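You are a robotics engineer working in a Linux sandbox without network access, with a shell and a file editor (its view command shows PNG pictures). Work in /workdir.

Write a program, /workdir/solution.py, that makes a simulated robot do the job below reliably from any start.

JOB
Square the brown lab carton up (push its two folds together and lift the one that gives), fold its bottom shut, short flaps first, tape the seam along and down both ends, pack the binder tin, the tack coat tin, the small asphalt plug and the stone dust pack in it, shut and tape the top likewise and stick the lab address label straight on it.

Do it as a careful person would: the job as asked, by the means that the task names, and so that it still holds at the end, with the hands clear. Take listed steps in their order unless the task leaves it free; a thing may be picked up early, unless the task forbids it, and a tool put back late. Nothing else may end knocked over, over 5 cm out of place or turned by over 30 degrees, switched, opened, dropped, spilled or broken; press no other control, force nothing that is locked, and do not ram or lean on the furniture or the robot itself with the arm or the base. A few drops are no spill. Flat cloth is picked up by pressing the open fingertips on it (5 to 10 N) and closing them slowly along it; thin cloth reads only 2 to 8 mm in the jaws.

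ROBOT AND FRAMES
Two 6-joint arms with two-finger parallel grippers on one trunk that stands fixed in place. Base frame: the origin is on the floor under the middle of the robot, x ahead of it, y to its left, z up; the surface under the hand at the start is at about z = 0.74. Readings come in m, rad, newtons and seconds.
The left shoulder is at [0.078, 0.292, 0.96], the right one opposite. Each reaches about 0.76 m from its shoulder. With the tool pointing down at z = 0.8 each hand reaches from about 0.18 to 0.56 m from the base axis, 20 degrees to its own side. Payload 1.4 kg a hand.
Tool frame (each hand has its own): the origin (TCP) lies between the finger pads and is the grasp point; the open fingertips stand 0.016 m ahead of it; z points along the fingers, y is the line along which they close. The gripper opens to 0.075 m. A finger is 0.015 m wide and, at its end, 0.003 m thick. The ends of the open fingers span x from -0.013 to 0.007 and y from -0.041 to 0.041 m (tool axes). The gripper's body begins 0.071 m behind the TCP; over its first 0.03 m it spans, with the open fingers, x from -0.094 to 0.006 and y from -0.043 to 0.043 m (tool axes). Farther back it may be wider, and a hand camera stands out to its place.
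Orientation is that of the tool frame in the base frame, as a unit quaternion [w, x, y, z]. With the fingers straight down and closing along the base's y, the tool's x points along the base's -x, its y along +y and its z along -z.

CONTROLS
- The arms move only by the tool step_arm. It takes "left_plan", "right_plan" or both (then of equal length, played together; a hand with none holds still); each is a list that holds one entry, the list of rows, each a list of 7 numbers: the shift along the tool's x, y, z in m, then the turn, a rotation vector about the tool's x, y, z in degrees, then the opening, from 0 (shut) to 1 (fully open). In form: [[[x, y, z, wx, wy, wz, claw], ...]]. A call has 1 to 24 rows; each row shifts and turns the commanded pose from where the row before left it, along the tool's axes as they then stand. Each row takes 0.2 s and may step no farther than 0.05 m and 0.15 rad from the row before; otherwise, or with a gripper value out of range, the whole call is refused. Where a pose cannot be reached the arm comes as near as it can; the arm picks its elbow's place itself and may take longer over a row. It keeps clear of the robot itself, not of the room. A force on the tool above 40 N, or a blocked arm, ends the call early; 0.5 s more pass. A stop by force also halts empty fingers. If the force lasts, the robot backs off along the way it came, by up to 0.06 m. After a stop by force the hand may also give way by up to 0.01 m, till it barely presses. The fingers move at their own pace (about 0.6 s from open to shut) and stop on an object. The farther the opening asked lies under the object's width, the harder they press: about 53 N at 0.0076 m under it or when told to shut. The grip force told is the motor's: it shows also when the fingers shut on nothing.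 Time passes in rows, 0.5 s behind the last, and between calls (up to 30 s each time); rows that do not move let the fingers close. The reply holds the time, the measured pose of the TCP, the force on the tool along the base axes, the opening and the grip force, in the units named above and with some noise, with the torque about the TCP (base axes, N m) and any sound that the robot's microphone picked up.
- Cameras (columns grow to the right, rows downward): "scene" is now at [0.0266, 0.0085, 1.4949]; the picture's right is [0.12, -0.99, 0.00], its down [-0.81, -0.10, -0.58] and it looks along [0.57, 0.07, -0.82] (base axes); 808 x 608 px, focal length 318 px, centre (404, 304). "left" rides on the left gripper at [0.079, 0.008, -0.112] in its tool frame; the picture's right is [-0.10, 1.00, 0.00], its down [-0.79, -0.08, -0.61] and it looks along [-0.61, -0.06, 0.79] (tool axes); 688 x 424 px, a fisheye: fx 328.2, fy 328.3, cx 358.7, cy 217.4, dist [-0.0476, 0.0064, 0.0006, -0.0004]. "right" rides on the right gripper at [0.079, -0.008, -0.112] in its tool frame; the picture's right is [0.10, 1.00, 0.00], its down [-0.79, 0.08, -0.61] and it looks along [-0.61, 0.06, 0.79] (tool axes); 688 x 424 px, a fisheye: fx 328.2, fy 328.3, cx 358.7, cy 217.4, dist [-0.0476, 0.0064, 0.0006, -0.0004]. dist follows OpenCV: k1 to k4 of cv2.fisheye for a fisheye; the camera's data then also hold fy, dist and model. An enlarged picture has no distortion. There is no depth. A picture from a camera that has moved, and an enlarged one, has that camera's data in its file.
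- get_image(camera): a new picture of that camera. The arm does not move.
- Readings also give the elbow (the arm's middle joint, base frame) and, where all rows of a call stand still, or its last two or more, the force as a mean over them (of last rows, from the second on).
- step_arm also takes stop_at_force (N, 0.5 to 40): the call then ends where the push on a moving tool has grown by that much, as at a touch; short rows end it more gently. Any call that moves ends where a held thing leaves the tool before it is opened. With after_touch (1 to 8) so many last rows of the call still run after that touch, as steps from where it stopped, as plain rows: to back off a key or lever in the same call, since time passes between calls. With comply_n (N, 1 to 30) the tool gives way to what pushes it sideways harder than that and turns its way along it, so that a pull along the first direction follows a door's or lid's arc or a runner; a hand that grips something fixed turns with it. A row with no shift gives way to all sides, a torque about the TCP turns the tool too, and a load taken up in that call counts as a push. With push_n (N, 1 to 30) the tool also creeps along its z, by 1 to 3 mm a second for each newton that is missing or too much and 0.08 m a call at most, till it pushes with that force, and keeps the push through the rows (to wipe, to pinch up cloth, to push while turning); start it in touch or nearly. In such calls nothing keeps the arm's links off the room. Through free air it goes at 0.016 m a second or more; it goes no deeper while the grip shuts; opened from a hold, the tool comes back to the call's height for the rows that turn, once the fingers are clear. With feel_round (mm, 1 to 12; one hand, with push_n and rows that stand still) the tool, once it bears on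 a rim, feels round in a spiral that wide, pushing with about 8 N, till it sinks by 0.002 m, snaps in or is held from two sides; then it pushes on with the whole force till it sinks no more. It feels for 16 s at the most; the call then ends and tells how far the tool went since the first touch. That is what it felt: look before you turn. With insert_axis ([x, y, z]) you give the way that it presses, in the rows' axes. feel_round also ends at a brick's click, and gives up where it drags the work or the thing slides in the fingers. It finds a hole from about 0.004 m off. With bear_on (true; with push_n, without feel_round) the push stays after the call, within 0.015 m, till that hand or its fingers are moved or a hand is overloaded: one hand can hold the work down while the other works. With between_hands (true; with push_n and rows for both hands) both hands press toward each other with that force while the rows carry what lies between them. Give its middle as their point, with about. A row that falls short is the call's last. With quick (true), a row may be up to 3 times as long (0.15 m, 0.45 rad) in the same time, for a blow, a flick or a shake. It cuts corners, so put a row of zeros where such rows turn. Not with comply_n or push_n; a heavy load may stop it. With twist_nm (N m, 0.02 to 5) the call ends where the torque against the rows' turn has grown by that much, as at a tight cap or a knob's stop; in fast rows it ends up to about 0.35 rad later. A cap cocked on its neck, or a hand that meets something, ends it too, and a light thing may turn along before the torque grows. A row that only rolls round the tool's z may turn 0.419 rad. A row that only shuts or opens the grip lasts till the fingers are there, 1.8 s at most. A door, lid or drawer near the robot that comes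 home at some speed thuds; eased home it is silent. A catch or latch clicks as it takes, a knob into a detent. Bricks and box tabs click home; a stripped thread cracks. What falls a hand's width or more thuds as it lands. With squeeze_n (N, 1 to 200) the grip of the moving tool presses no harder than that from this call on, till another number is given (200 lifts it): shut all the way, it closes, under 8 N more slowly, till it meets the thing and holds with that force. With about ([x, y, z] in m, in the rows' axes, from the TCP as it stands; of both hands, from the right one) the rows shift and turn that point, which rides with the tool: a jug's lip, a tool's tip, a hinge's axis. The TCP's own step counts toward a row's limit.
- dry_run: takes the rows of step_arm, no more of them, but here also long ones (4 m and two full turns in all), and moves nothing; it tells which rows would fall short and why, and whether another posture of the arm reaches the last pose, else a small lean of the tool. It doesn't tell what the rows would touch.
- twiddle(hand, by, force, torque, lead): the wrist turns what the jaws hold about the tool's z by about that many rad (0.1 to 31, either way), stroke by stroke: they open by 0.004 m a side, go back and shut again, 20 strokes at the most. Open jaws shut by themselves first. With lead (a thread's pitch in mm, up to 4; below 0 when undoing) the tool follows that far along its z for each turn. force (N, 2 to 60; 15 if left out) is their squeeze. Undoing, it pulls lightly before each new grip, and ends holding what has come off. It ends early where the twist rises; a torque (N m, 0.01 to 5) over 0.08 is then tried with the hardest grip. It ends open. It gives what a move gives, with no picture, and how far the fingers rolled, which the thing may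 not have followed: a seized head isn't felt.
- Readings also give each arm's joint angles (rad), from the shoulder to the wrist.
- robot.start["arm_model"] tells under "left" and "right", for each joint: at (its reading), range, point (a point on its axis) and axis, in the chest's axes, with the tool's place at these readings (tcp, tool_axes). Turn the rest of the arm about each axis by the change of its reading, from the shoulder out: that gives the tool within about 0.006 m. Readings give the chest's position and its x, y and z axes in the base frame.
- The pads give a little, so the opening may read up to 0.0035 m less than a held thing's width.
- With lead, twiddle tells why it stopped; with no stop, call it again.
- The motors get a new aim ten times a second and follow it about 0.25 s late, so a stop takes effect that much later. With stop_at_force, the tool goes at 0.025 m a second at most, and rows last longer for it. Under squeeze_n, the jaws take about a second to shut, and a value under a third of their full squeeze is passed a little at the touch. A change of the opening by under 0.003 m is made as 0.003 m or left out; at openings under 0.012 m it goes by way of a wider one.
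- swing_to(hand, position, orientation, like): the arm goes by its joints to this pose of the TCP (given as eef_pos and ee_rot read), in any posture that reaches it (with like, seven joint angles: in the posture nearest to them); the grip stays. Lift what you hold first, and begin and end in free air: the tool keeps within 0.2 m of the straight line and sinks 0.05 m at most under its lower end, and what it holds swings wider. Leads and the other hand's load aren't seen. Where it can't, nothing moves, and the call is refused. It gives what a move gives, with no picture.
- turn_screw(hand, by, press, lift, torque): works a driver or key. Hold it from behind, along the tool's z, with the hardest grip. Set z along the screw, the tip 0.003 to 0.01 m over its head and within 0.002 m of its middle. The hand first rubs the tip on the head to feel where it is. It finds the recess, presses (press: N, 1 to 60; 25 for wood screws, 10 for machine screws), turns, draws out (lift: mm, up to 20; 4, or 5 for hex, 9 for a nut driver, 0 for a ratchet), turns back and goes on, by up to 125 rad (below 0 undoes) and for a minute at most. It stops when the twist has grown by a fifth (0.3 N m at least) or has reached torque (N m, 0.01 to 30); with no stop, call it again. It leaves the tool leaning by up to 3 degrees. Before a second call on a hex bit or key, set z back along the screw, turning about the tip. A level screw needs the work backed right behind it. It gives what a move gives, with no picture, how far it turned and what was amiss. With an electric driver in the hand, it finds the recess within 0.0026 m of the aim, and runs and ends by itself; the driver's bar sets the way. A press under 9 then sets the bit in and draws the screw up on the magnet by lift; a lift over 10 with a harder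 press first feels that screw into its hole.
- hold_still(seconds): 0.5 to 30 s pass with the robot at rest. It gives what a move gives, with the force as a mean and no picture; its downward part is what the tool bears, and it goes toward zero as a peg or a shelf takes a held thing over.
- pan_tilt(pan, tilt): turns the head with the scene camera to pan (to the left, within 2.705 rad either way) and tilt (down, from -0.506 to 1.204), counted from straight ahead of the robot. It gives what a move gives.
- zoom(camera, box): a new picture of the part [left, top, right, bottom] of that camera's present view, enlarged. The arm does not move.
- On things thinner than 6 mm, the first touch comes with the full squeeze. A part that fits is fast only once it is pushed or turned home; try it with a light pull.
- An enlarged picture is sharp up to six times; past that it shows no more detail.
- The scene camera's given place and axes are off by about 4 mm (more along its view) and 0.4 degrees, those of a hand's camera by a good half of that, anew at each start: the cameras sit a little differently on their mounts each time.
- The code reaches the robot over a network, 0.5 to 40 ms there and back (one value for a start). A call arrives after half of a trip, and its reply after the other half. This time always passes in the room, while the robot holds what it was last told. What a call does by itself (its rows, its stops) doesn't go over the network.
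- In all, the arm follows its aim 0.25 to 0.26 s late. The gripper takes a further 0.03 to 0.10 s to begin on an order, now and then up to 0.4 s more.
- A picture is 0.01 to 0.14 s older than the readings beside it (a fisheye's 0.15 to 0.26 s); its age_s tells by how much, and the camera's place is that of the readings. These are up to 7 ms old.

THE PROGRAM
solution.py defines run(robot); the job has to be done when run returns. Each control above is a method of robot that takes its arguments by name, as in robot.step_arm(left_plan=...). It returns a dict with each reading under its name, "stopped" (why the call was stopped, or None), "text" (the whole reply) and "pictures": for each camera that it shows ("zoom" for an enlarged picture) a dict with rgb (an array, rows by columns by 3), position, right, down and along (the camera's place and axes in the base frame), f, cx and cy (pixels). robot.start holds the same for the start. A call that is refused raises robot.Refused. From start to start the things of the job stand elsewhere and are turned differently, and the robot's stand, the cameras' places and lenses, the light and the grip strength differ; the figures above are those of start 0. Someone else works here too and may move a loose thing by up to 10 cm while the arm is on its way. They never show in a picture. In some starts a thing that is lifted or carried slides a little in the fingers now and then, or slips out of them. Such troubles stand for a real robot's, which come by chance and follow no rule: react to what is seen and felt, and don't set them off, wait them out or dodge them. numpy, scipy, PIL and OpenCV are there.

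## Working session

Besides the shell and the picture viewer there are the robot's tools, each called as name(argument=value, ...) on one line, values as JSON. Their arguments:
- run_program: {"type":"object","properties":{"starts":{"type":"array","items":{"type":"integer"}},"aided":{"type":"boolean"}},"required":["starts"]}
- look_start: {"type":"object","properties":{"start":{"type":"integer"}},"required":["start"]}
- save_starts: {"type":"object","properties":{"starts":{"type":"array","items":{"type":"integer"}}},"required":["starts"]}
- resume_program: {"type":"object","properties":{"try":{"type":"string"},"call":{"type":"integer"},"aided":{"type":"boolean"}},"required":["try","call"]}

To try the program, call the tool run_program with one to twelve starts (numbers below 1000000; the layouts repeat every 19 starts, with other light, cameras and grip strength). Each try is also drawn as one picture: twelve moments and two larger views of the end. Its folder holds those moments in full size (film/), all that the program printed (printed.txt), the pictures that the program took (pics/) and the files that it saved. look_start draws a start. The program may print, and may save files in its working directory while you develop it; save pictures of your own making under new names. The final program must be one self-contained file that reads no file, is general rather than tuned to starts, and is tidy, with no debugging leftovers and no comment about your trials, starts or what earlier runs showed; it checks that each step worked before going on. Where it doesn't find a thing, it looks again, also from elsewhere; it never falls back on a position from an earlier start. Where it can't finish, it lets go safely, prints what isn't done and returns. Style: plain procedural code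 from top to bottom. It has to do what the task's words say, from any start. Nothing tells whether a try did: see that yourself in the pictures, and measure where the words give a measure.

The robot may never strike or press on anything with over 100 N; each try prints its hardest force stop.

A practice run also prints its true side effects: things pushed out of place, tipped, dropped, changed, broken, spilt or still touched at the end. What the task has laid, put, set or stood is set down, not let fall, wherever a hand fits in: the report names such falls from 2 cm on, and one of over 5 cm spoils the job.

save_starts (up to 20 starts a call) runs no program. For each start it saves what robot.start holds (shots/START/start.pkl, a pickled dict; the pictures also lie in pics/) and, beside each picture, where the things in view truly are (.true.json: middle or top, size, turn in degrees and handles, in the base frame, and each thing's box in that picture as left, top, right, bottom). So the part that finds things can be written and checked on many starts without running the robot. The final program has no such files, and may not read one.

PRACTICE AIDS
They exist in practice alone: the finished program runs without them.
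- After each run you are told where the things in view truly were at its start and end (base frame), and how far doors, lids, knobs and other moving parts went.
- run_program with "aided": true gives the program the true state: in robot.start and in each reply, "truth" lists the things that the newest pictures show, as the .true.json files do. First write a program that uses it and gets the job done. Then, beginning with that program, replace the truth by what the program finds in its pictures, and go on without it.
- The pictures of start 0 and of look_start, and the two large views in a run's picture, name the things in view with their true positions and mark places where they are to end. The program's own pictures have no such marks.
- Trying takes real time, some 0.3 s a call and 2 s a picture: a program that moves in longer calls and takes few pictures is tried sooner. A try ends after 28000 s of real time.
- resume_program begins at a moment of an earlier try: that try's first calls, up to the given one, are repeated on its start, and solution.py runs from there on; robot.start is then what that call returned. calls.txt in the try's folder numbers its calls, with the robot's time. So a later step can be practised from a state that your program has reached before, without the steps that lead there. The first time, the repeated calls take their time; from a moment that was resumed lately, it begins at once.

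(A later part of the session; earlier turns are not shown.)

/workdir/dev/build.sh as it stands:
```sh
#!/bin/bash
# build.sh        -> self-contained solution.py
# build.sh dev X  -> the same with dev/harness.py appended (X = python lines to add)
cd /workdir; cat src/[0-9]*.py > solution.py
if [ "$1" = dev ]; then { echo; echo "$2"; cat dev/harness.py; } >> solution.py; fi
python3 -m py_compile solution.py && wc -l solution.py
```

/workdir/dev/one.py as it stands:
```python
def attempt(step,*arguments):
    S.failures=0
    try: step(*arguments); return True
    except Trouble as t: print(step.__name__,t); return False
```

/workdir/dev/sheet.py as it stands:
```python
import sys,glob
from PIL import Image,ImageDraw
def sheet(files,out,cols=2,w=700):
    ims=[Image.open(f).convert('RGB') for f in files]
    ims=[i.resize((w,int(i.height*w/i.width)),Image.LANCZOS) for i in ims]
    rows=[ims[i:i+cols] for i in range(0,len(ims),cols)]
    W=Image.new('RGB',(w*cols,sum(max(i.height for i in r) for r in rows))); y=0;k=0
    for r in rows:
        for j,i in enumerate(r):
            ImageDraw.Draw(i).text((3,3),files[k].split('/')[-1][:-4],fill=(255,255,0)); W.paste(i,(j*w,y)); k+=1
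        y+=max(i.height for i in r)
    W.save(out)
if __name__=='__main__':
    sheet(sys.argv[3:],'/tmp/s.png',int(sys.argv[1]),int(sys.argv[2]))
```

run_program(starts=[217,198,179,195], aided=true)

```text
start 217: the program ran to its end; ended at 109 s after 107 calls; force stops 0; side effects: lc label is still touched; picture: runs/100_start217/film.png
truly, at the start (base frame, m): brown lab carton middle [0.309, 0.019, 0.742], turned -68.0 degrees; binder tin middle [0.521, 0.065, 0.758], turned 112.0 degrees; brown lab carton inside top [0.268, 0.002, 0.828], turned -68.0 degrees; tack coat tin middle [0.735, -0.369, 0.758], turned -139.0 degrees; small asphalt plug middle [0.556, -0.045, 0.759], turned 47.0 degrees; stone dust pack middle [0.497, 0.401, 0.757], turned -98.0 degrees; lab address label middle [0.254, 0.316, 0.815], turned -107.0 degrees; brown lab carton front bottom flap middle [0.222, -0.016, 0.742], turned to 0.0 degrees (shut 90.0, open 0.0); brown lab carton left bottom flap middle [0.211, 0.023, 0.749], turned to 0.0 degrees (shut 90.0, open 0.0); brown lab carton back bottom flap middle [0.286, -0.173, 0.752], turned to 0.0 degrees (shut 90.0, open 0.0); brown lab carton left wall middle [0.294, 0.056, 0.749], turned to 2.0 degrees (shut 90.0, open 0.0); label feeder middle [0.278, 0.309, 0.777], turned -107.0 degrees; brown lab carton back wall middle [0.373, -0.138, 0.752], turned to 178.0 degrees (shut 90.0, open 0.0); brown lab carton left top flap middle [0.377, 0.09, 0.749], turned to 0.0 degrees (shut 90.0, open 0.0); brown lab carton front top flap middle [0.396, 0.055, 0.742], turned to 0.0 degrees (shut 90.0, open 0.0); brown lab carton back top flap middle [0.46, -0.103, 0.752], turned to 0.0 degrees (shut 90.0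, open 0.0)
truly, at the end (base frame, m): brown lab carton middle [0.309, 0.019, 0.742], turned -68.0 degrees; binder tin middle [0.521, 0.065, 0.758], turned 112.0 degrees; brown lab carton inside top [0.268, 0.002, 0.828], turned -68.0 degrees; tack coat tin middle [0.735, -0.369, 0.758], turned -139.0 degrees; small asphalt plug middle [0.556, -0.045, 0.759], turned 47.0 degrees; stone dust pack middle [0.497, 0.401, 0.757], turned -98.0 degrees; lab address label middle [0.219, 0.55, 1.001], turned -125.0 degrees; label feeder middle [0.278, 0.309, 0.777], turned -107.0 degrees; red tape gun middle [0.42, -0.355, 0.769], turned 2.0 degrees; brown lab carton right bottom flap middle [0.305, -0.209, 0.745], turned to -0.0 degrees (shut 90.0, open 0.0)
truly, parts that move: brown lab carton front bottom flap turns from 90 (shut) to 0 (open) degrees: 0 at the start, 0 to 0 on the way, 0 at the end; brown lab carton left bottom flap turns from 90 (shut) to 0 (open) degrees: 0 at the start, 0 to 0 on the way, 0 at the end; brown lab carton back bottom flap turns from 90 (shut) to 0 (open) degrees: 0 at the start, 0 to 0 on the way, 0 at the end; brown lab carton left wall turns from 90 (shut) to 0 (open) degrees: 2 at the start, 2 to 2 on the way, 2 at the end; brown lab carton back wall turns from 90 (shut) to 0 (open) degrees: 178 at the start, 178 to 178 on the way, 178 at the end; brown lab carton left top flap turns from 90 (shut) to 0 (open) degrees: 0 at the start, 0 to 0 on the way, 0 at the end; brown lab carton front top flap turns from 90 (shut) to 0 (open) degrees: 0 at the start, 0 to 0 on the way, 0 at the end; brown lab carton back top flap turns from 90 (shut) to 0 (open) degrees: 0 at the start, 0 to 0 on the way, 0 at the end

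start 198: the program ran to its end; ended at 100 s after 108 calls; force stops 0; side effects: lc label is still touched; picture: runs/100_start198/film.png
truly, at the start (base frame, m): brown lab carton middle [0.309, 0.019, 0.742], turned -68.0 degrees; binder tin middle [0.521, 0.065, 0.758], turned 112.0 degrees; brown lab carton inside top [0.268, 0.002, 0.828], turned -68.0 degrees; tack coat tin middle [0.735, -0.369, 0.758], turned -139.0 degrees; small asphalt plug middle [0.556, -0.046, 0.759], turned 47.0 degrees; stone dust pack middle [0.498, 0.401, 0.757], turned -98.0 degrees; lab address label middle [0.254, 0.316, 0.815], turned -107.0 degrees; brown lab carton left wall middle [0.294, 0.056, 0.749], turned to 2.0 degrees (shut 90.0, open 0.0); brown lab carton left top flap middle [0.377, 0.09, 0.749], turned to 0.0 degrees (shut 90.0, open 0.0); brown lab carton back bottom flap middle [0.286, -0.174, 0.752], turned to 0.0 degrees (shut 90.0, open 0.0); brown lab carton back wall middle [0.373, -0.138, 0.752], turned to 178.0 degrees (shut 90.0, open 0.0); brown lab carton front top flap middle [0.396, 0.054, 0.742], turned to 0.0 degrees (shut 90.0, open 0.0); label feeder middle [0.279, 0.309, 0.777], turned -107.0 degrees; brown lab carton left bottom flap middle [0.211, 0.023, 0.749], turned to 0.0 degrees (shut 90.0, open 0.0); brown lab carton front bottom flap middle [0.222, -0.016, 0.742], turned to 0.0 degrees (shut 90.0, open 0.0); brown lab carton back top flap middle [0.46, -0.103, 0.752], turned to 0.0 degrees (shut 90.0, open 0.0)
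truly, at the end (base frame, m): brown lab carton middle [0.309, 0.019, 0.742], turned -68.0 degrees; binder tin middle [0.521, 0.065, 0.758], turned 112.0 degrees; brown lab carton inside top [0.268, 0.002, 0.828], turned -68.0 degrees; tack coat tin middle [0.735, -0.369, 0.758], turned -139.0 degrees; small asphalt plug middle [0.556, -0.046, 0.759], turned 47.0 degrees; stone dust pack middle [0.498, 0.401, 0.757], turned -98.0 degrees; lab address label middle [0.216, 0.548, 0.994], turned -125.0 degrees; label feeder middle [0.279, 0.309, 0.777], turned -107.0 degrees; red tape gun middle [0.42, -0.355, 0.769], turned 2.0 degrees; brown lab carton right bottom flap middle [0.305, -0.209, 0.745], turned to -0.0 degrees (shut 90.0, open 0.0)
truly, parts that move: brown lab carton left wall turns from 90 (shut) to 0 (open) degrees: 2 at the start, 2 to 2 on the way, 2 at the end; brown lab carton left top flap turns from 90 (shut) to 0 (open) degrees: 0 at the start, 0 to 0 on the way, 0 at the end; brown lab carton back bottom flap turns from 90 (shut) to 0 (open) degrees: 0 at the start, 0 to 0 on the way, 0 at the end; brown lab carton back wall turns from 90 (shut) to 0 (open) degrees: 178 at the start, 178 to 178 on the way, 178 at the end; brown lab carton front top flap turns from 90 (shut) to 0 (open) degrees: 0 at the start, 0 to 0 on the way, 0 at the end; brown lab carton left bottom flap turns from 90 (shut) to 0 (open) degrees: 0 at the start, 0 to 0 on the way, 0 at the end; brown lab carton front bottom flap turns from 90 (shut) to 0 (open) degrees: 0 at the start, 0 to 0 on the way, 0 at the end; brown lab carton back top flap turns from 90 (shut) to 0 (open) degrees: 0 at the start, 0 to 0 on the way, 0 at the end

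start 179: the program ran to its end; ended at 72 s after 82 calls; force stops 0; side effects: none; picture: runs/100_start179/film.png
truly, at the start (base frame, m): brown lab carton middle [0.309, 0.019, 0.742], turned -68.0 degrees; binder tin middle [0.521, 0.065, 0.758], turned 112.0 degrees; brown lab carton inside top [0.268, 0.002, 0.828], turned -68.0 degrees; tack coat tin middle [0.735, -0.369, 0.758], turned -139.0 degrees; small asphalt plug middle [0.556, -0.046, 0.759], turned 47.0 degrees; stone dust pack middle [0.498, 0.401, 0.757], turned -98.0 degrees; lab address label middle [0.254, 0.316, 0.815], turned -107.0 degrees; brown lab carton back bottom flap middle [0.286, -0.174, 0.752], turned to 0.0 degrees (shut 90.0, open 0.0); brown lab carton back wall middle [0.373, -0.138, 0.752], turned to 178.0 degrees (shut 90.0, open 0.0); label feeder middle [0.279, 0.309, 0.777], turned -107.0 degrees; brown lab carton left top flap middle [0.377, 0.09, 0.749], turned to 0.0 degrees (shut 90.0, open 0.0); brown lab carton front bottom flap middle [0.222, -0.016, 0.742], turned to 0.0 degrees (shut 90.0, open 0.0); brown lab carton back top flap middle [0.46, -0.103, 0.752], turned to 0.0 degrees (shut 90.0, open 0.0); brown lab carton left wall middle [0.294, 0.056, 0.749], turned to 2.0 degrees (shut 90.0, open 0.0); brown lab carton front top flap middle [0.396, 0.054, 0.742], turned to 0.0 degrees (shut 90.0, open 0.0); brown lab carton left bottom flap middle [0.211, 0.023, 0.749], turned to 0.0 degrees (shut 90.0, open 0.0)
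truly, at the end (base frame, m): brown lab carton middle [0.309, 0.019, 0.742], turned -68.0 degrees; binder tin middle [0.521, 0.065, 0.758], turned 112.0 degrees; brown lab carton inside top [0.268, 0.002, 0.828], turned -68.0 degrees; tack coat tin middle [0.735, -0.369, 0.758], turned -139.0 degrees; small asphalt plug middle [0.556, -0.046, 0.759], turned 47.0 degrees; stone dust pack middle [0.498, 0.401, 0.757], turned -98.0 degrees; lab address label middle [0.254, 0.316, 0.815], turned -107.0 degrees; label feeder middle [0.279, 0.309, 0.777], turned -107.0 degrees; brown lab carton left wall middle [0.294, 0.056, 0.749], turned to 2.0 degrees (shut 90.0, open 0.0); brown lab carton left top flap middle [0.377, 0.09, 0.749], turned to 0.0 degrees (shut 90.0, open 0.0); brown lab carton left bottom flap middle [0.211, 0.023, 0.749], turned to 0.0 degrees (shut 90.0, open 0.0); brown lab carton front top flap middle [0.396, 0.054, 0.742], turned to 0.0 degrees (shut 90.0, open 0.0); brown lab carton front bottom flap middle [0.222, -0.016, 0.742], turned to 0.0 degrees (shut 90.0, open 0.0); red tape gun middle [0.42, -0.355, 0.769], turned 2.0 degrees; brown lab carton right bottom flap middle [0.305, -0.209, 0.745], turned to -0.0 degrees (shut 90.0, open 0.0)
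truly, parts that move: brown lab carton back bottom flap turns from 90 (shut) to 0 (open) degrees: 0 at the start, 0 to 0 on the way, 0 at the end; brown lab carton back wall turns from 90 (shut) to 0 (open) degrees: 178 at the start, 178 to 178 on the way, 178 at the end; brown lab carton left top flap turns from 90 (shut) to 0 (open) degrees: 0 at the start, 0 to 0 on the way, 0 at the end; brown lab carton front bottom flap turns from 90 (shut) to 0 (open) degrees: 0 at the start, 0 to 0 on the way, 0 at the end; brown lab carton back top flap turns from 90 (shut) to 0 (open) degrees: 0 at the start, 0 to 0 on the way, 0 at the end; brown lab carton left wall turns from 90 (shut) to 0 (open) degrees: 2 at the start, 2 to 2 on the way, 2 at the end; brown lab carton front top flap turns from 90 (shut) to 0 (open) degrees: 0 at the start, 0 to 0 on the way, 0 at the end; brown lab carton left bottom flap turns from 90 (shut) to 0 (open) degrees: 0 at the start, 0 to 0 on the way, 0 at the end
FAILED label test

start 195: the program ran to its end; ended at 105 s after 107 calls; force stops 0; side effects: lc label is still touched; picture: runs/100_start195/film.png
truly, at the start (base frame, m): brown lab carton middle [0.31, 0.085, 0.742], turned -90.0 degrees; binder tin middle [0.556, 0.331, 0.758], turned -143.0 degrees; brown lab carton inside top [0.265, 0.085, 0.828], turned -90.0 degrees; tack coat tin middle [0.539, -0.409, 0.758], turned -17.0 degrees; small asphalt plug middle [0.524, -0.067, 0.759], turned -109.0 degrees; stone dust pack middle [0.437, 0.457, 0.757], turned 95.0 degrees; lab address label middle [0.305, 0.33, 0.815], turned -90.0 degrees; red tape gun middle [0.316, -0.321, 0.769], turned 10.0 degrees; label feeder middle [0.331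, 0.33, 0.777], turned -90.0 degrees; brown lab carton right wall middle [0.31, -0.125, 0.745], turned to 2.0 degrees (shut 90.0, open 0.0); brown lab carton right bottom flap middle [0.22, -0.125, 0.745], turned to -0.0 degrees (shut 90.0, open 0.0); brown lab carton right top flap middle [0.4, -0.125, 0.745], turned to -0.0 degrees (shut 90.0, open 0.0); brown lab carton back wall middle [0.31, -0.085, 0.752], turned to 178.0 degrees (shut 90.0, open 0.0); brown lab carton back bottom flap middle [0.216, -0.085, 0.752], turned to 0.0 degrees (shut 90.0, open 0.0); brown lab carton back top flap middle [0.404, -0.085, 0.752], turned to 0.0 degrees (shut 90.0, open 0.0)
truly, at the end (base frame, m): brown lab carton middle [0.31, 0.085, 0.742], turned -90.0 degrees; binder tin middle [0.556, 0.331, 0.758], turned -143.0 degrees; brown lab carton inside top [0.265, 0.085, 0.828], turned -90.0 degrees; tack coat tin middle [0.539, -0.409, 0.758], turned -17.0 degrees; small asphalt plug middle [0.524, -0.067, 0.759], turned -109.0 degrees; stone dust pack middle [0.437, 0.457, 0.757], turned 95.0 degrees; lab address label middle [0.22, 0.539, 0.997], turned -125.0 degrees; label feeder middle [0.331, 0.33, 0.777], turned -90.0 degrees; red tape gun middle [0.316, -0.321, 0.769], turned 10.0 degrees
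truly, parts that move: brown lab carton right wall turns from 90 (shut) to 0 (open) degrees: 2 at the start, 2 to 2 on the way, 2 at the end; brown lab carton right bottom flap turns from 90 (shut) to 0 (open) degrees: -0 at the start, -0 to -0 on the way, -0 at the end; brown lab carton right top flap turns from 90 (shut) to 0 (open) degrees: -0 at the start, -0 to -0 on the way, -0 at the end; brown lab carton back wall turns from 90 (shut) to 0 (open) degrees: 178 at the start, 178 to 178 on the way, 178 at the end; brown lab carton back bottom flap turns from 90 (shut) to 0 (open) degrees: 0 at the start, 0 to 0 on the way, 0 at the end; brown lab carton back top flap turns from 90 (shut) to 0 (open) degrees: 0 at the start, 0 to 0 on the way, 0 at the end; brown lab carton front top flap turns from 90 (shut) to 0 (open) degrees: 0 at the start, 0 to 0 on the way, 0 at the end; brown lab carton left top flap turns from 90 (shut) to 0 (open) degrees: 0 at the start, 0 to 0 on the way, 0 at the end
```

```bash
cd /workdir && for s in 217 198 179 195; do echo "--- $s"; sed -n '/label test/,$p' runs/100_start$s/log.txt | cut -c1-200; done; ls runs/100_start217/*.png; python3 dev/sheet.py 4 400 runs/100_start217/l0*.png runs/100_start217/show*.png
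```

```text
--- 217
72 71 == step 53 label test cpu 9
74 71   seen scene label err [ 1.3 -1.5] 0.3 share 0.80 vis 1.00
74 71   choose pinch the label [83 1 15] 7
77 76   seen left label err [ 0.1 -2.2] 1.0 share 0.70 vis 0.86
79 78    lab (array([0.252, 0.316, 0.815]), -107.0, 0) tip [0.217 0.326 0.818]
82 82    lab (array([0.253, 0.316, 0.823]), -107.0, 0) tip [0.236 0.316 0.828]
84 83    lab (array([0.256, 0.315, 0.828]), -107.0, 0) tip [0.235 0.317 0.832]
86 85    lab (array([0.258, 0.314, 0.831]), -107.0, 3) tip [0.233 0.318 0.835]
88 86    lab (array([0.262, 0.313, 0.834]), -107.0, 4) tip [0.233 0.319 0.839]
90 86    lab (array([0.265, 0.312, 0.835]), -107.0, 3) tip [0.233 0.318 0.841]
92 87    lab (array([0.268, 0.312, 0.836]), -106.0, 4) tip [0.231 0.319 0.842]
95 92    lab (array([0.236, 0.32 , 0.88 ]), -106.0, 84) tip [0.232 0.317 0.922]
98 95   seen scene label None share 0.50 vis 0.00
98 95 show 0 1 -0.1782950224311639 -0.1782950224311639
98 95 show 0 -1 0.036811963607868314 -0.26389437596421694
101 101 show 1 1 -0.056905486192074584 -0.056905486192074584
101 101 show 1 -1 0.03544171867300627 -0.2196282712954971
104 105 == end
107 109 (array([ 0.339, -0.061,  0.749]), np.float64(-68.05692763973033), 'wall 2 bot 0,-,-,0 top 0,-,0,0')
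--- 198
73 63 == step 53 label test cpu 9
75 63   seen scene label err [ 1.3 -1.4] 0.8 share 0.83 vis 1.00
75 63   choose pinch the label [83 1 15] 3
78 68   seen left label err [1.3 0.4] 0.2 share 0.69 vis 0.89
80 70    lab (array([0.253, 0.318, 0.815]), -107.0, 0) tip [0.221 0.33  0.819]
83 74    lab (array([0.254, 0.318, 0.824]), -107.0, 0) tip [0.239 0.321 0.83 ]
85 75    lab (array([0.257, 0.317, 0.828]), -107.0, 0) tip [0.237 0.321 0.834]
87 76    lab (array([0.26 , 0.316, 0.831]), -107.0, 0) tip [0.236 0.322 0.838]
89 77    lab (array([0.263, 0.315, 0.833]), -107.0, 0) tip [0.235 0.322 0.842]
91 78    lab (array([0.266, 0.314, 0.834]), -107.0, 0) tip [0.235 0.323 0.843]
93 79    lab (array([0.269, 0.314, 0.835]), -107.0, 1) tip [0.232 0.323 0.844]
96 84    lab (array([0.239, 0.322, 0.877]), -107.0, 83) tip [0.235 0.322 0.924]
99 87   seen scene label None share 0.50 vis 0.00
99 87 show 0 1 -0.18686225744460172 -0.18686225744460172
99 87 show 0 -1 0.03695824179189877 -0.2551585318169711
102 92 show 1 1 -0.06160609302353759 -0.06160609302353759
102 92 show 1 -1 0.035563771894137286 -0.20866094438269545
105 96 == end
108 100 (array([ 0.34 , -0.06 ,  0.749]), np.float64(-68.0891816355948), 'wall 2 bot 0,-,-,0 top 0,-,0,0')
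--- 179
71 62 == step 53 label test cpu 9
73 62   seen scene label err [ 1.8 -1.2] 0.5 share 0.82 vis 1.00
73 62   choose pinch the label [83 1 0] 1
76 68   seen left label err [2.2 1. ] 0.0 share 0.68 vis 0.94
78 70    lab (array([0.248, 0.319, 0.815]), -107.0, 0) tip [0.215 0.331 0.818]
81 72   !! at [('take_label', 2161), ('mv', 2428), ('move', 581)] ('left', array([0.215, 0.331, 0.818]), [-1.0, -0.7, -0.4]) ('right', array([ 0.206, -0.523,  1.037]), [-1.0, -0.1, -0.6])
82 72 label_test the move was stopped: left hand out of reach, approached as far as the arm can: row 2 (row 2: the arm would meet the robot's body; short by 0.003 m and 0.0 rad)
82 72 FAILED label test
--- 195
73 69 == step 53 label test cpu 9
75 69   seen scene label err [ 1.1 -0.9] -0.2 share 0.79 vis 1.00
75 69   choose pinch the label [60 1 0] 18
78 74   seen left label err [-1.1  0.6] 0.2 share 0.78 vis 0.97
80 75    lab (array([0.298, 0.329, 0.815]), -90.0, 0) tip [0.262 0.329 0.828]
82 79    lab (array([0.3  , 0.329, 0.824]), -90.0, 0) tip [0.283 0.329 0.837]
84 80    lab (array([0.303, 0.329, 0.828]), -90.0, 0) tip [0.283 0.33  0.84 ]
86 82    lab (array([0.305, 0.329, 0.83 ]), -90.0, 0) tip [0.281 0.331 0.841]
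88 82    lab (array([0.306, 0.329, 0.831]), -90.0, 0) tip [0.277 0.33  0.839]
90 84    lab (array([0.308, 0.329, 0.832]), -90.0, 0) tip [0.273 0.33  0.837]
92 84    lab (array([0.309, 0.329, 0.832]), -90.0, 0) tip [0.268 0.33  0.835]
95 90    lab (array([0.286, 0.33 , 0.876]), -90.0, 67) tip [0.268 0.329 0.913]
98 92   seen scene label None share 0.50 vis 0.00
98 92 show 0 1 -0.20891995786860162 -0.20918052244974028
98 92 show 0 -1 0.037046893840900985 -0.13411909360888474
101 98 show 1 1 -0.10157001975201352 -0.10165833406782632
101 98 show 1 -1 0.03682469362760932 -0.1082758337511236
104 101 == end
107 105 (array([ 0.303, -0.003,  0.749]), np.float64(-90.09445963132481), 'wall 2 bot 0,-,-,0 top 0,-,0,0')
runs/100_start217/film.png
runs/100_start217/l0078.png
runs/100_start217/l0081.png
runs/100_start217/l0083.png
runs/100_start217/l0085.png
runs/100_start217/l0087.png
runs/100_start217/l0089.png
runs/100_start217/l0091.png
runs/100_start217/l0094.png
runs/100_start217/show0_-1.png
runs/100_start217/show1_-1.png
```

View /tmp/s.png

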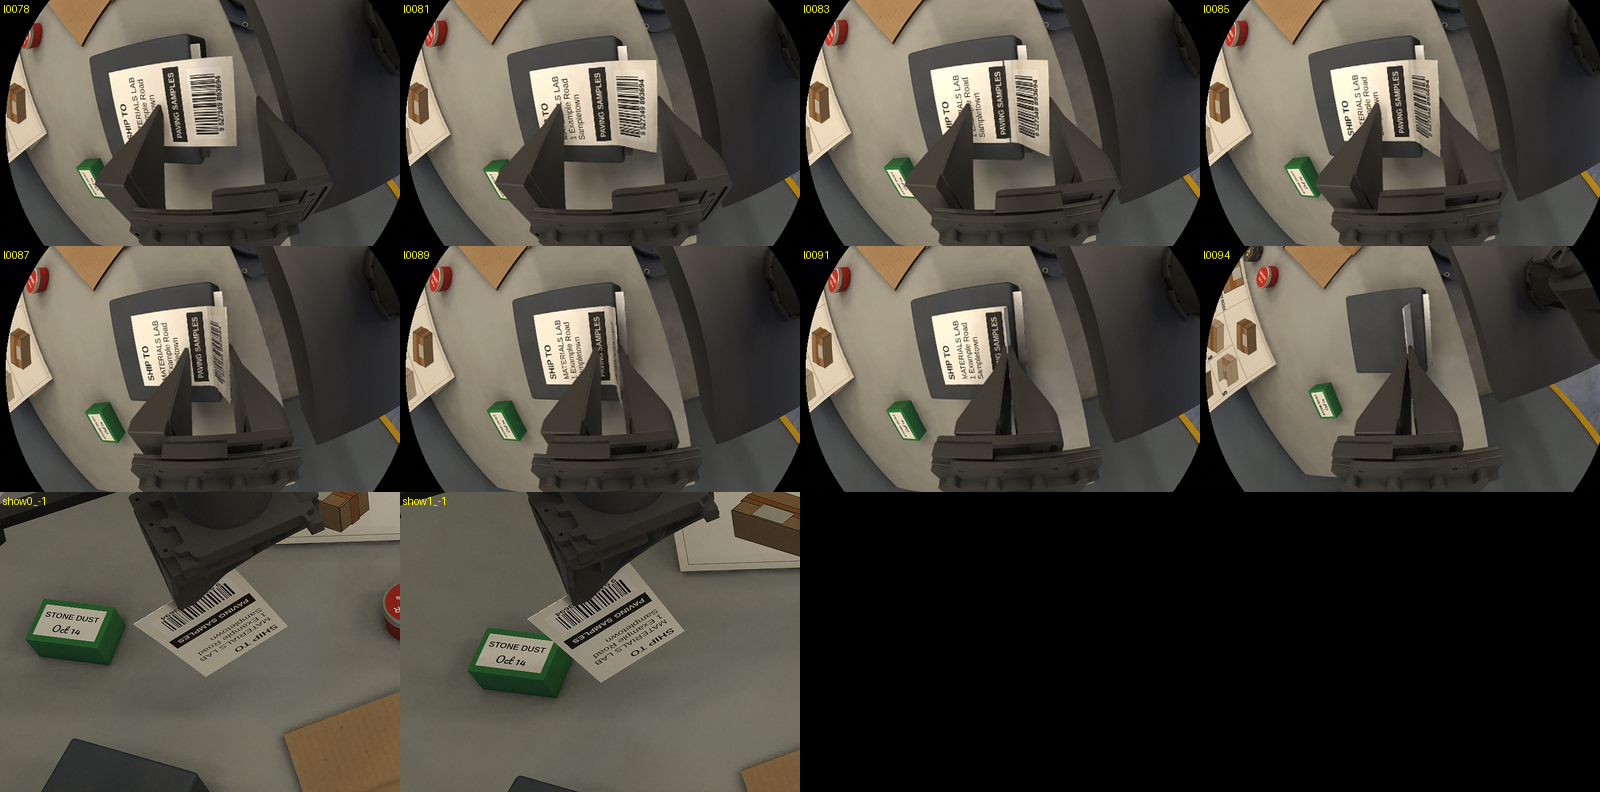

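```bash
cd /workdir && dev/build.sh dev "LAST=20; TRACE=('take_label','lay_label'); FINE={'lay_label':5}; ZOOM=(0.37,-0.13,0.88,0.14); RESUME=('099_start217',20)
$(cat dev/one.py)" && cat dev/one.py >> solution.py
```

```text
2421 solution.py
```

resume_program(try="099_start217", call=764, aided=true)

```text
start 217: the program ran to its end; ended at 1374 s after 97 calls; force stops 0; side effects: none; picture: runs/101_start217/film.png
truly, at the start (base frame, m): brown lab carton middle [0.309, 0.019, 0.742], turned -68.0 degrees; binder tin middle [0.521, 0.065, 0.758], turned 112.0 degrees; brown lab carton inside top [0.268, 0.002, 0.828], turned -68.0 degrees; tack coat tin middle [0.735, -0.369, 0.758], turned -139.0 degrees; small asphalt plug middle [0.556, -0.045, 0.759], turned 47.0 degrees; stone dust pack middle [0.497, 0.401, 0.757], turned -98.0 degrees; lab address label middle [0.254, 0.316, 0.815], turned -107.0 degrees; brown lab carton front bottom flap middle [0.222, -0.016, 0.742], turned to 0.0 degrees (shut 90.0, open 0.0); brown lab carton left bottom flap middle [0.211, 0.023, 0.749], turned to 0.0 degrees (shut 90.0, open 0.0); brown lab carton back bottom flap middle [0.286, -0.173, 0.752], turned to 0.0 degrees (shut 90.0, open 0.0); brown lab carton left wall middle [0.294, 0.056, 0.749], turned to 2.0 degrees (shut 90.0, open 0.0); label feeder middle [0.278, 0.309, 0.777], turned -107.0 degrees; brown lab carton back wall middle [0.373, -0.138, 0.752], turned to 178.0 degrees (shut 90.0, open 0.0); brown lab carton left top flap middle [0.377, 0.09, 0.749], turned to 0.0 degrees (shut 90.0, open 0.0); brown lab carton front top flap middle [0.396, 0.055, 0.742], turned to 0.0 degrees (shut 90.0, open 0.0); brown lab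 carton back top flap middle [0.46, -0.103, 0.752], turned to 0.0 degrees (shut 90.0, open 0.0)
truly, at the end (base frame, m): brown lab carton middle [0.494, -0.147, 0.792], turned -89.0 degrees; lab address label middle [0.364, -0.151, 0.845], turned -179.0 degrees; red tape gun middle [0.271, -0.62, 0.769], turned 35.0 degrees; label feeder middle [0.278, 0.309, 0.777], turned -107.0 degrees; brown lab carton right wall middle [0.409, -0.275, 0.792], turned to 90.4 degrees (shut 90.0, open 0.0); brown lab carton right top flap middle [0.409, -0.232, 0.839], turned to 89.9 degrees (shut 90.0, open 0.0)
truly, parts that move: brown lab carton front bottom flap turns from 90 (shut) to 0 (open) degrees: 0 at the start, 0 to 90.4 on the way, 90 at the end; brown lab carton left bottom flap turns from 90 (shut) to 0 (open) degrees: 0 at the start, 0 to 152.2 on the way, 89.7 at the end; brown lab carton back bottom flap turns from 90 (shut) to 0 (open) degrees: 0 at the start, 0 to 90.4 on the way, 90 at the end; brown lab carton left wall turns from 90 (shut) to 0 (open) degrees: 2 at the start, 2 to 130 on the way, 90.4 at the end; brown lab carton back wall turns from 90 (shut) to 0 (open) degrees: 178 at the start, 50 to 178 on the way, 89.6 at the end; brown lab carton left top flap turns from 90 (shut) to 0 (open) degrees: 0 at the start, 0 to 155.1 on the way, 93.7 at the end; brown lab carton front top flap turns from 90 (shut) to 0 (open) degrees: 0 at the start, -4.1 to 90.4 on the way, 90.2 at the end; brown lab carton back top flap turns from 90 (shut) to 0 (open) degrees: 0 at the start, 0 to 90.5 on the way, 90.2 at the end
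```

```bash
cd /workdir; cut -c1-230 runs/101_start217/log.txt | sed -n '1,40p'; ls runs/101_start217/z*.png | tr '\n' ' '; python3 dev/sheet.py 4 400 $(ls runs/101_start217/z*.png | sed -n '11,26p')
```

```text
764 1280 == step 20 stick the label on it cpu 1
770 1288   seen scene label err [ 1.1 -1.4] 0.0 share 0.79 vis 1.00
770 1288   choose pinch the label [83 1 15] 6
773 1292   seen left label err [ 0.7 -2.1] 0.5 share 0.69 vis 0.90
775 1293     take_l 2158  l tip [0.218 0.326 0.819] off [1. 0. 1.] F [-0.  1.  1.] w 0.075 | [ 0.405 -0.148  0.792] -89.3 lab [0.252 0.317 0.815] y-107.0 t0 [0.814, 0.816] ard: rip, snap, ripsnap
777 1294     take_l 2159  l tip [0.217 0.325 0.816] off [ 0.  0. -0.] F [ 1.  2. -0.] w 0.075 | [ 0.405 -0.148  0.792] -89.3 lab [0.252 0.317 0.815] y-107.0 t0 [0.814, 0.816] ard: rip, snap, ripsnap
779 1295     take_l 2159  l tip [0.216 0.324 0.817] off [-1. -0. -1.] F [-1. -1. -0.] w 0.075 | [ 0.405 -0.148  0.792] -89.3 lab [0.252 0.317 0.815] y-107.0 t0 [0.814, 0.816] ard: rip, snap, ripsnap
781 1299     take_l 2161  l tip [0.236 0.317 0.829] off [-6. -1. -2.] F [-2.  1. -3.] w 0.075 | [ 0.405 -0.148  0.792] -89.3 lab [0.253 0.317 0.823] y-107.0 t0 [0.815, 0.831] ard: rip, snap, ripsnap
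783 1300     take_l 2164  l tip [0.235 0.32  0.834] off [-4.  1. -2.] F [ 3.  2. -1.] w 0.060 | [ 0.405 -0.148  0.792] -89.3 lab [0.256 0.316 0.828] y-107.0 t0 [0.815, 0.84] ard: rip, snap, ripsnap
785 1301     take_l 2164  l tip [0.234 0.319 0.838] off [-2.  0. -2.] F [-1. -1. -3.] w 0.046 | [ 0.405 -0.148  0.792] -89.3 lab [0.258 0.315 0.831] y-107.0 t0 [0.815, 0.846] ard: rip, snap, ripsnap
787 1302     take_l 2164  l tip [0.234 0.32  0.841] off [-1.  0. -1.] F [ 0. -0. -4.] w 0.033 | [ 0.405 -0.148  0.792] -89.3 lab [0.261 0.314 0.833] y-107.0 t0 [0.815, 0.85] ard: rip, snap, ripsnap
789 1303     take_l 2164  l tip [0.234 0.319 0.844] off [-1. -1.  0.] F [-4. -2. -1.] w 0.015 | [ 0.405 -0.148  0.792] -89.3 lab [0.266 0.313 0.834] y-107.0 t0 [0.815, 0.853] ard: rip, snap, ripsnap
791 1305     take_l 2164  l tip [0.23  0.32  0.844] off [-3.  0. -1.] F [-0. -0. -0.] w 0.000 | [ 0.405 -0.148  0.792] -89.3 lab [0.268 0.313 0.834] y-107.0 t0 [0.815, 0.854] ard: rip, snap, ripsnap
793 1306     take_l 2165  l tip [0.23  0.32  0.844] off [-3.  0. -1.] F [ 1.  2. -1.] w 0.000 | [ 0.405 -0.148  0.792] -89.3 lab [0.268 0.313 0.834] y-107.0 t0 [0.815, 0.854] ard: rip, snap, ripsnap
795 1310     take_l 2166  l tip [0.233 0.318 0.924] off [-1. -2. -1.] F [ 0. -2. -2.] w 0.000 | [ 0.405 -0.148  0.792] -89.3 lab [0.237 0.32  0.878] y-106.0 t83 [0.821, 0.934] ard: rip, snap, ripsnap
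798 1313   seen scene label None share 0.50 vis 0.00
799 1313   carton upright [ 0.408 -0.15 ] -89.0 fold 90.0 share 0.96 err [ 3.5 -1.5] -0.0 wall 90 bot -,-,-,- top -,90,-,-
803 1320     lay_la 2190  l tip [ 0.366 -0.15   0.941] off [ 1. -1. -4.] F [ 4. -3.  1.] w 0.000 lab [ 0.364 -0.177  0.9  ] y-178.0 t57 | [ 0.405 -0.148  0.792] -89.3 lab [ 0.364 -0.177  0.9  ] y-178.0 t57 [0.854, 0.946] ard: rip,
805 1321     lay_la 2191  l tip [ 0.365 -0.15   0.946] off [ 1. -1. -4.] F [12. -8.  1.] w 0.000 lab [ 0.363 -0.178  0.905] y-179.0 t55 | [ 0.405 -0.148  0.792] -89.3 lab [ 0.363 -0.178  0.905] y-179.0 t55 [0.859, 0.951] ard: rip,
807 1323     lay_la 2193  l tip [ 0.363 -0.146  0.925] off [-2. -0. -4.] F [ 7. -3.  1.] w 0.000 | [ 0.405 -0.148  0.792] -89.3 lab [ 0.361 -0.178  0.887] y-179.0 t50 [0.845, 0.93] ard: rip, snap, ripsnap
809 1324     lay_la 2193  l tip [ 0.364 -0.129  0.912] off [-0. -1. -2.] F [11. -7.  0.] w 0.000 | [ 0.405 -0.148  0.792] -89.3 lab [ 0.363 -0.168  0.88 ] y-179.0 t40 [0.845, 0.916] ard: rip, snap, ripsnap
811 1326     lay_la 2193  l tip [ 0.363 -0.117  0.891] off [-1. -1. -4.] F [-8.  3.  0.] w 0.000 | [ 0.405 -0.148  0.792] -89.3 lab [ 0.363 -0.161  0.87 ] y-179.0 t26 [0.845, 0.896] ard: rip, snap, ripsnap
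813 1328     lay_la 2193  l tip [ 0.362 -0.109  0.874] off [-2. -1.  1.] F [ 2. -1.  1.] w 0.000 | [ 0.405 -0.148  0.792] -89.3 lab [ 0.362 -0.155  0.862] y-179.0 t16 [0.845, 0.878] ard: rip, snap, ripsnap
815 1329     lay_la 2193  l tip [ 0.363 -0.106  0.861] off [-2. -2.  3.] F [ 7. -3. -0.] w 0.000 | [ 0.405 -0.147  0.792] -89.3 lab [ 0.363 -0.153  0.855] y-179.0 t0 [0.845, 0.865] ard: rip, snap, ripsnap
818 1335     lay_la 2195  r tip [ 0.366 -0.171  0.848] off [ 1. -0.  1.] F [-0. -0.  0.] w 0.000 | [ 0.405 -0.147  0.792] -89.1 lab [ 0.362 -0.153  0.855] y-179.0 t0 [0.845, 0.865] ard: rip, snap, ripsnap
820 1337     lay_la 2195  r tip [ 0.364 -0.172  0.845] off [23. 12. 21.] F [-0. -0. 10.] w 0.000 | [ 0.405 -0.147  0.792] -89.1 lab [ 0.362 -0.153  0.855] y-179.0 t0 [0.845, 0.865] ard: rip, snap, ripsnap
822 1338     lay_la 2196  l tip [ 0.362 -0.106  0.86 ] off [-2. -2.  2.] F [-1. -0.  0.] w 0.012 | [ 0.405 -0.147  0.792] -89.1 lab [ 0.362 -0.152  0.852] y-179.0 t0 [0.845, 0.859] ard: rip, snap, ripsnap
824 1340     lay_la 2197  l tip [ 0.363 -0.086  0.857] off [-0. -0. -4.] F [ 4. -2. -1.] w 0.012 | [ 0.405 -0.147  0.792] -89.1 lab [ 0.362 -0.15   0.845] y-179.0 t0 [0.845, 0.845] ard: rip, snap, ripsnap
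826 1341     lay_la 2197  l tip [ 0.364 -0.076  0.858] off [-0. -2. -3.] F [ 2. -2. -1.] w 0.012 | [ 0.405 -0.147  0.792] -89.1 lab [ 0.362 -0.15   0.845] y-179.0 t0 [0.845, 0.845] ard: rip, snap, ripsnap
828 1343     lay_la 2198  l tip [ 0.362 -0.063  0.885] off [-2.  0. -5.] F [-7.  1.  0.] w 0.012 | [ 0.405 -0.147  0.792] -89.1 lab [ 0.362 -0.15   0.845] y-179.0 t0 [0.845, 0.845] ard: rip, snap, ripsnap
830 1344     lay_la 2198  l tip [ 0.361 -0.054  0.907] off [-2.  0. -5.] F [-3. -1. -2.] w 0.012 | [ 0.405 -0.147  0.792] -89.1 lab [ 0.362 -0.15   0.845] y-179.0 t0 [0.845, 0.845] ard: rip, snap, ripsnap
834 1351     lay_la 2201  r tip [ 0.365 -0.171  0.847] off [ 0. -1. -0.] F [-4. -0. -1.] w 0.000 | [ 0.405 -0.147  0.792] -89.1 lab [ 0.362 -0.15   0.845] y-179.0 t0 [0.845, 0.845] ard: rip, snap, ripsnap
836 1353     lay_la 2201  r tip [ 0.364 -0.156  0.867] off [-1.  0. -0.] F [ 0. -3.  2.] w 0.000 | [ 0.405 -0.147  0.792] -89.1 lab [ 0.362 -0.15   0.845] y-179.0 t0 [0.845, 0.845] ard: rip, snap, ripsnap
838 1354     lay_la 2201  r tip [ 0.362 -0.119  0.867] off [-2. -1.  0.] F [-2. -2. -1.] w 0.000 | [ 0.405 -0.147  0.792] -89.1 lab [ 0.362 -0.15   0.845] y-179.0 t0 [0.845, 0.845] ard: rip, snap, ripsnap
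840 1356     lay_la 2201  r tip [ 0.363 -0.112  0.846] off [3. 1. 4.] F [-4. -1.  3.] w 0.000 | [ 0.405 -0.147  0.792] -89.1 lab [ 0.362 -0.15   0.845] y-179.0 t0 [0.845, 0.845] ard: rip, snap, ripsnap
842 1357     lay_la 2201  r tip [ 0.362 -0.113  0.846] off [17. 13. 20.] F [2. 0. 9.] w 0.000 | [ 0.405 -0.147  0.792] -89.1 lab [ 0.362 -0.15   0.845] y-179.0 t0 [0.845, 0.845] ard: rip, snap, ripsnap
844 1359     lay_la 2201  r tip [ 0.364 -0.111  0.847] off [-0. -1. -0.] F [6. 2. 0.] w 0.000 | [ 0.405 -0.147  0.792] -89.1 lab [ 0.362 -0.15   0.845] y-179.0 t0 [0.845, 0.845] ard: rip, snap, ripsnap
846 1361     lay_la 2201  r tip [ 0.367 -0.127  0.867] off [ 2. -0. -0.] F [ 2.  2. -0.] w 0.000 | [ 0.405 -0.147  0.792] -89.1 lab [ 0.362 -0.15   0.845] y-179.0 t0 [0.845, 0.845] ard: rip, snap, ripsnap
848 1362     lay_la 2201  r tip [ 0.366 -0.166  0.867] off [ 1.  1. -0.] F [-4. -0. -1.] w 0.000 | [ 0.405 -0.147  0.792] -89.1 lab [ 0.362 -0.15   0.845] y-179.0 t0 [0.845, 0.845] ard: rip, snap, ripsnap
850 1364     lay_la 2201  r tip [ 0.366 -0.189  0.856] off [1. 1. 2.] F [-0. -0.  1.] w 0.000 | [ 0.405 -0.147  0.792] -89.1 lab [ 0.362 -0.15   0.845] y-179.0 t0 [0.845, 0.845] ard: rip, snap, ripsnap
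runs/101_start217/z0774.png runs/101_start217/z0776.png runs/101_start217/z0778.png runs/101_start217/z0780.png runs/101_start217/z0782.png runs/101_start217/z0784.png runs/101_start217/z0786.png runs/101_start217/z0788.png runs/101_start217/z0790.png runs/101_start217/z0792.png runs/101_start217/z0794.png runs/101_start217/z0802.png runs/101_start217/z0804.png runs/101_start217/z0806.png runs/101_start217/z0808.png runs/101_start217/z0810.png runs/101_start217/z0812.png runs/101_start217/z0814.png runs/101_start217/z0817.png runs/101_start217/z0819.png runs/101_start217/z0821.png runs/101_start217/z0823.png runs/101_start217/z0825.png runs/101_start217/z0827.png runs/101_start217/z0829.png runs/101_start217/z0833.png runs/101_start217/z0835.png runs/101_start217/z0837.png runs/101_start217/z0839.png runs/101_start217/z0841.png runs/101_start217/z0843.png runs/101_start217/z0845.png runs/101_start217/z0847.png runs/101_start217/z0849.png runs/101_start217/z0851.png runs/101_start217/z0853.png runs/101_start217/z0855.png 
```

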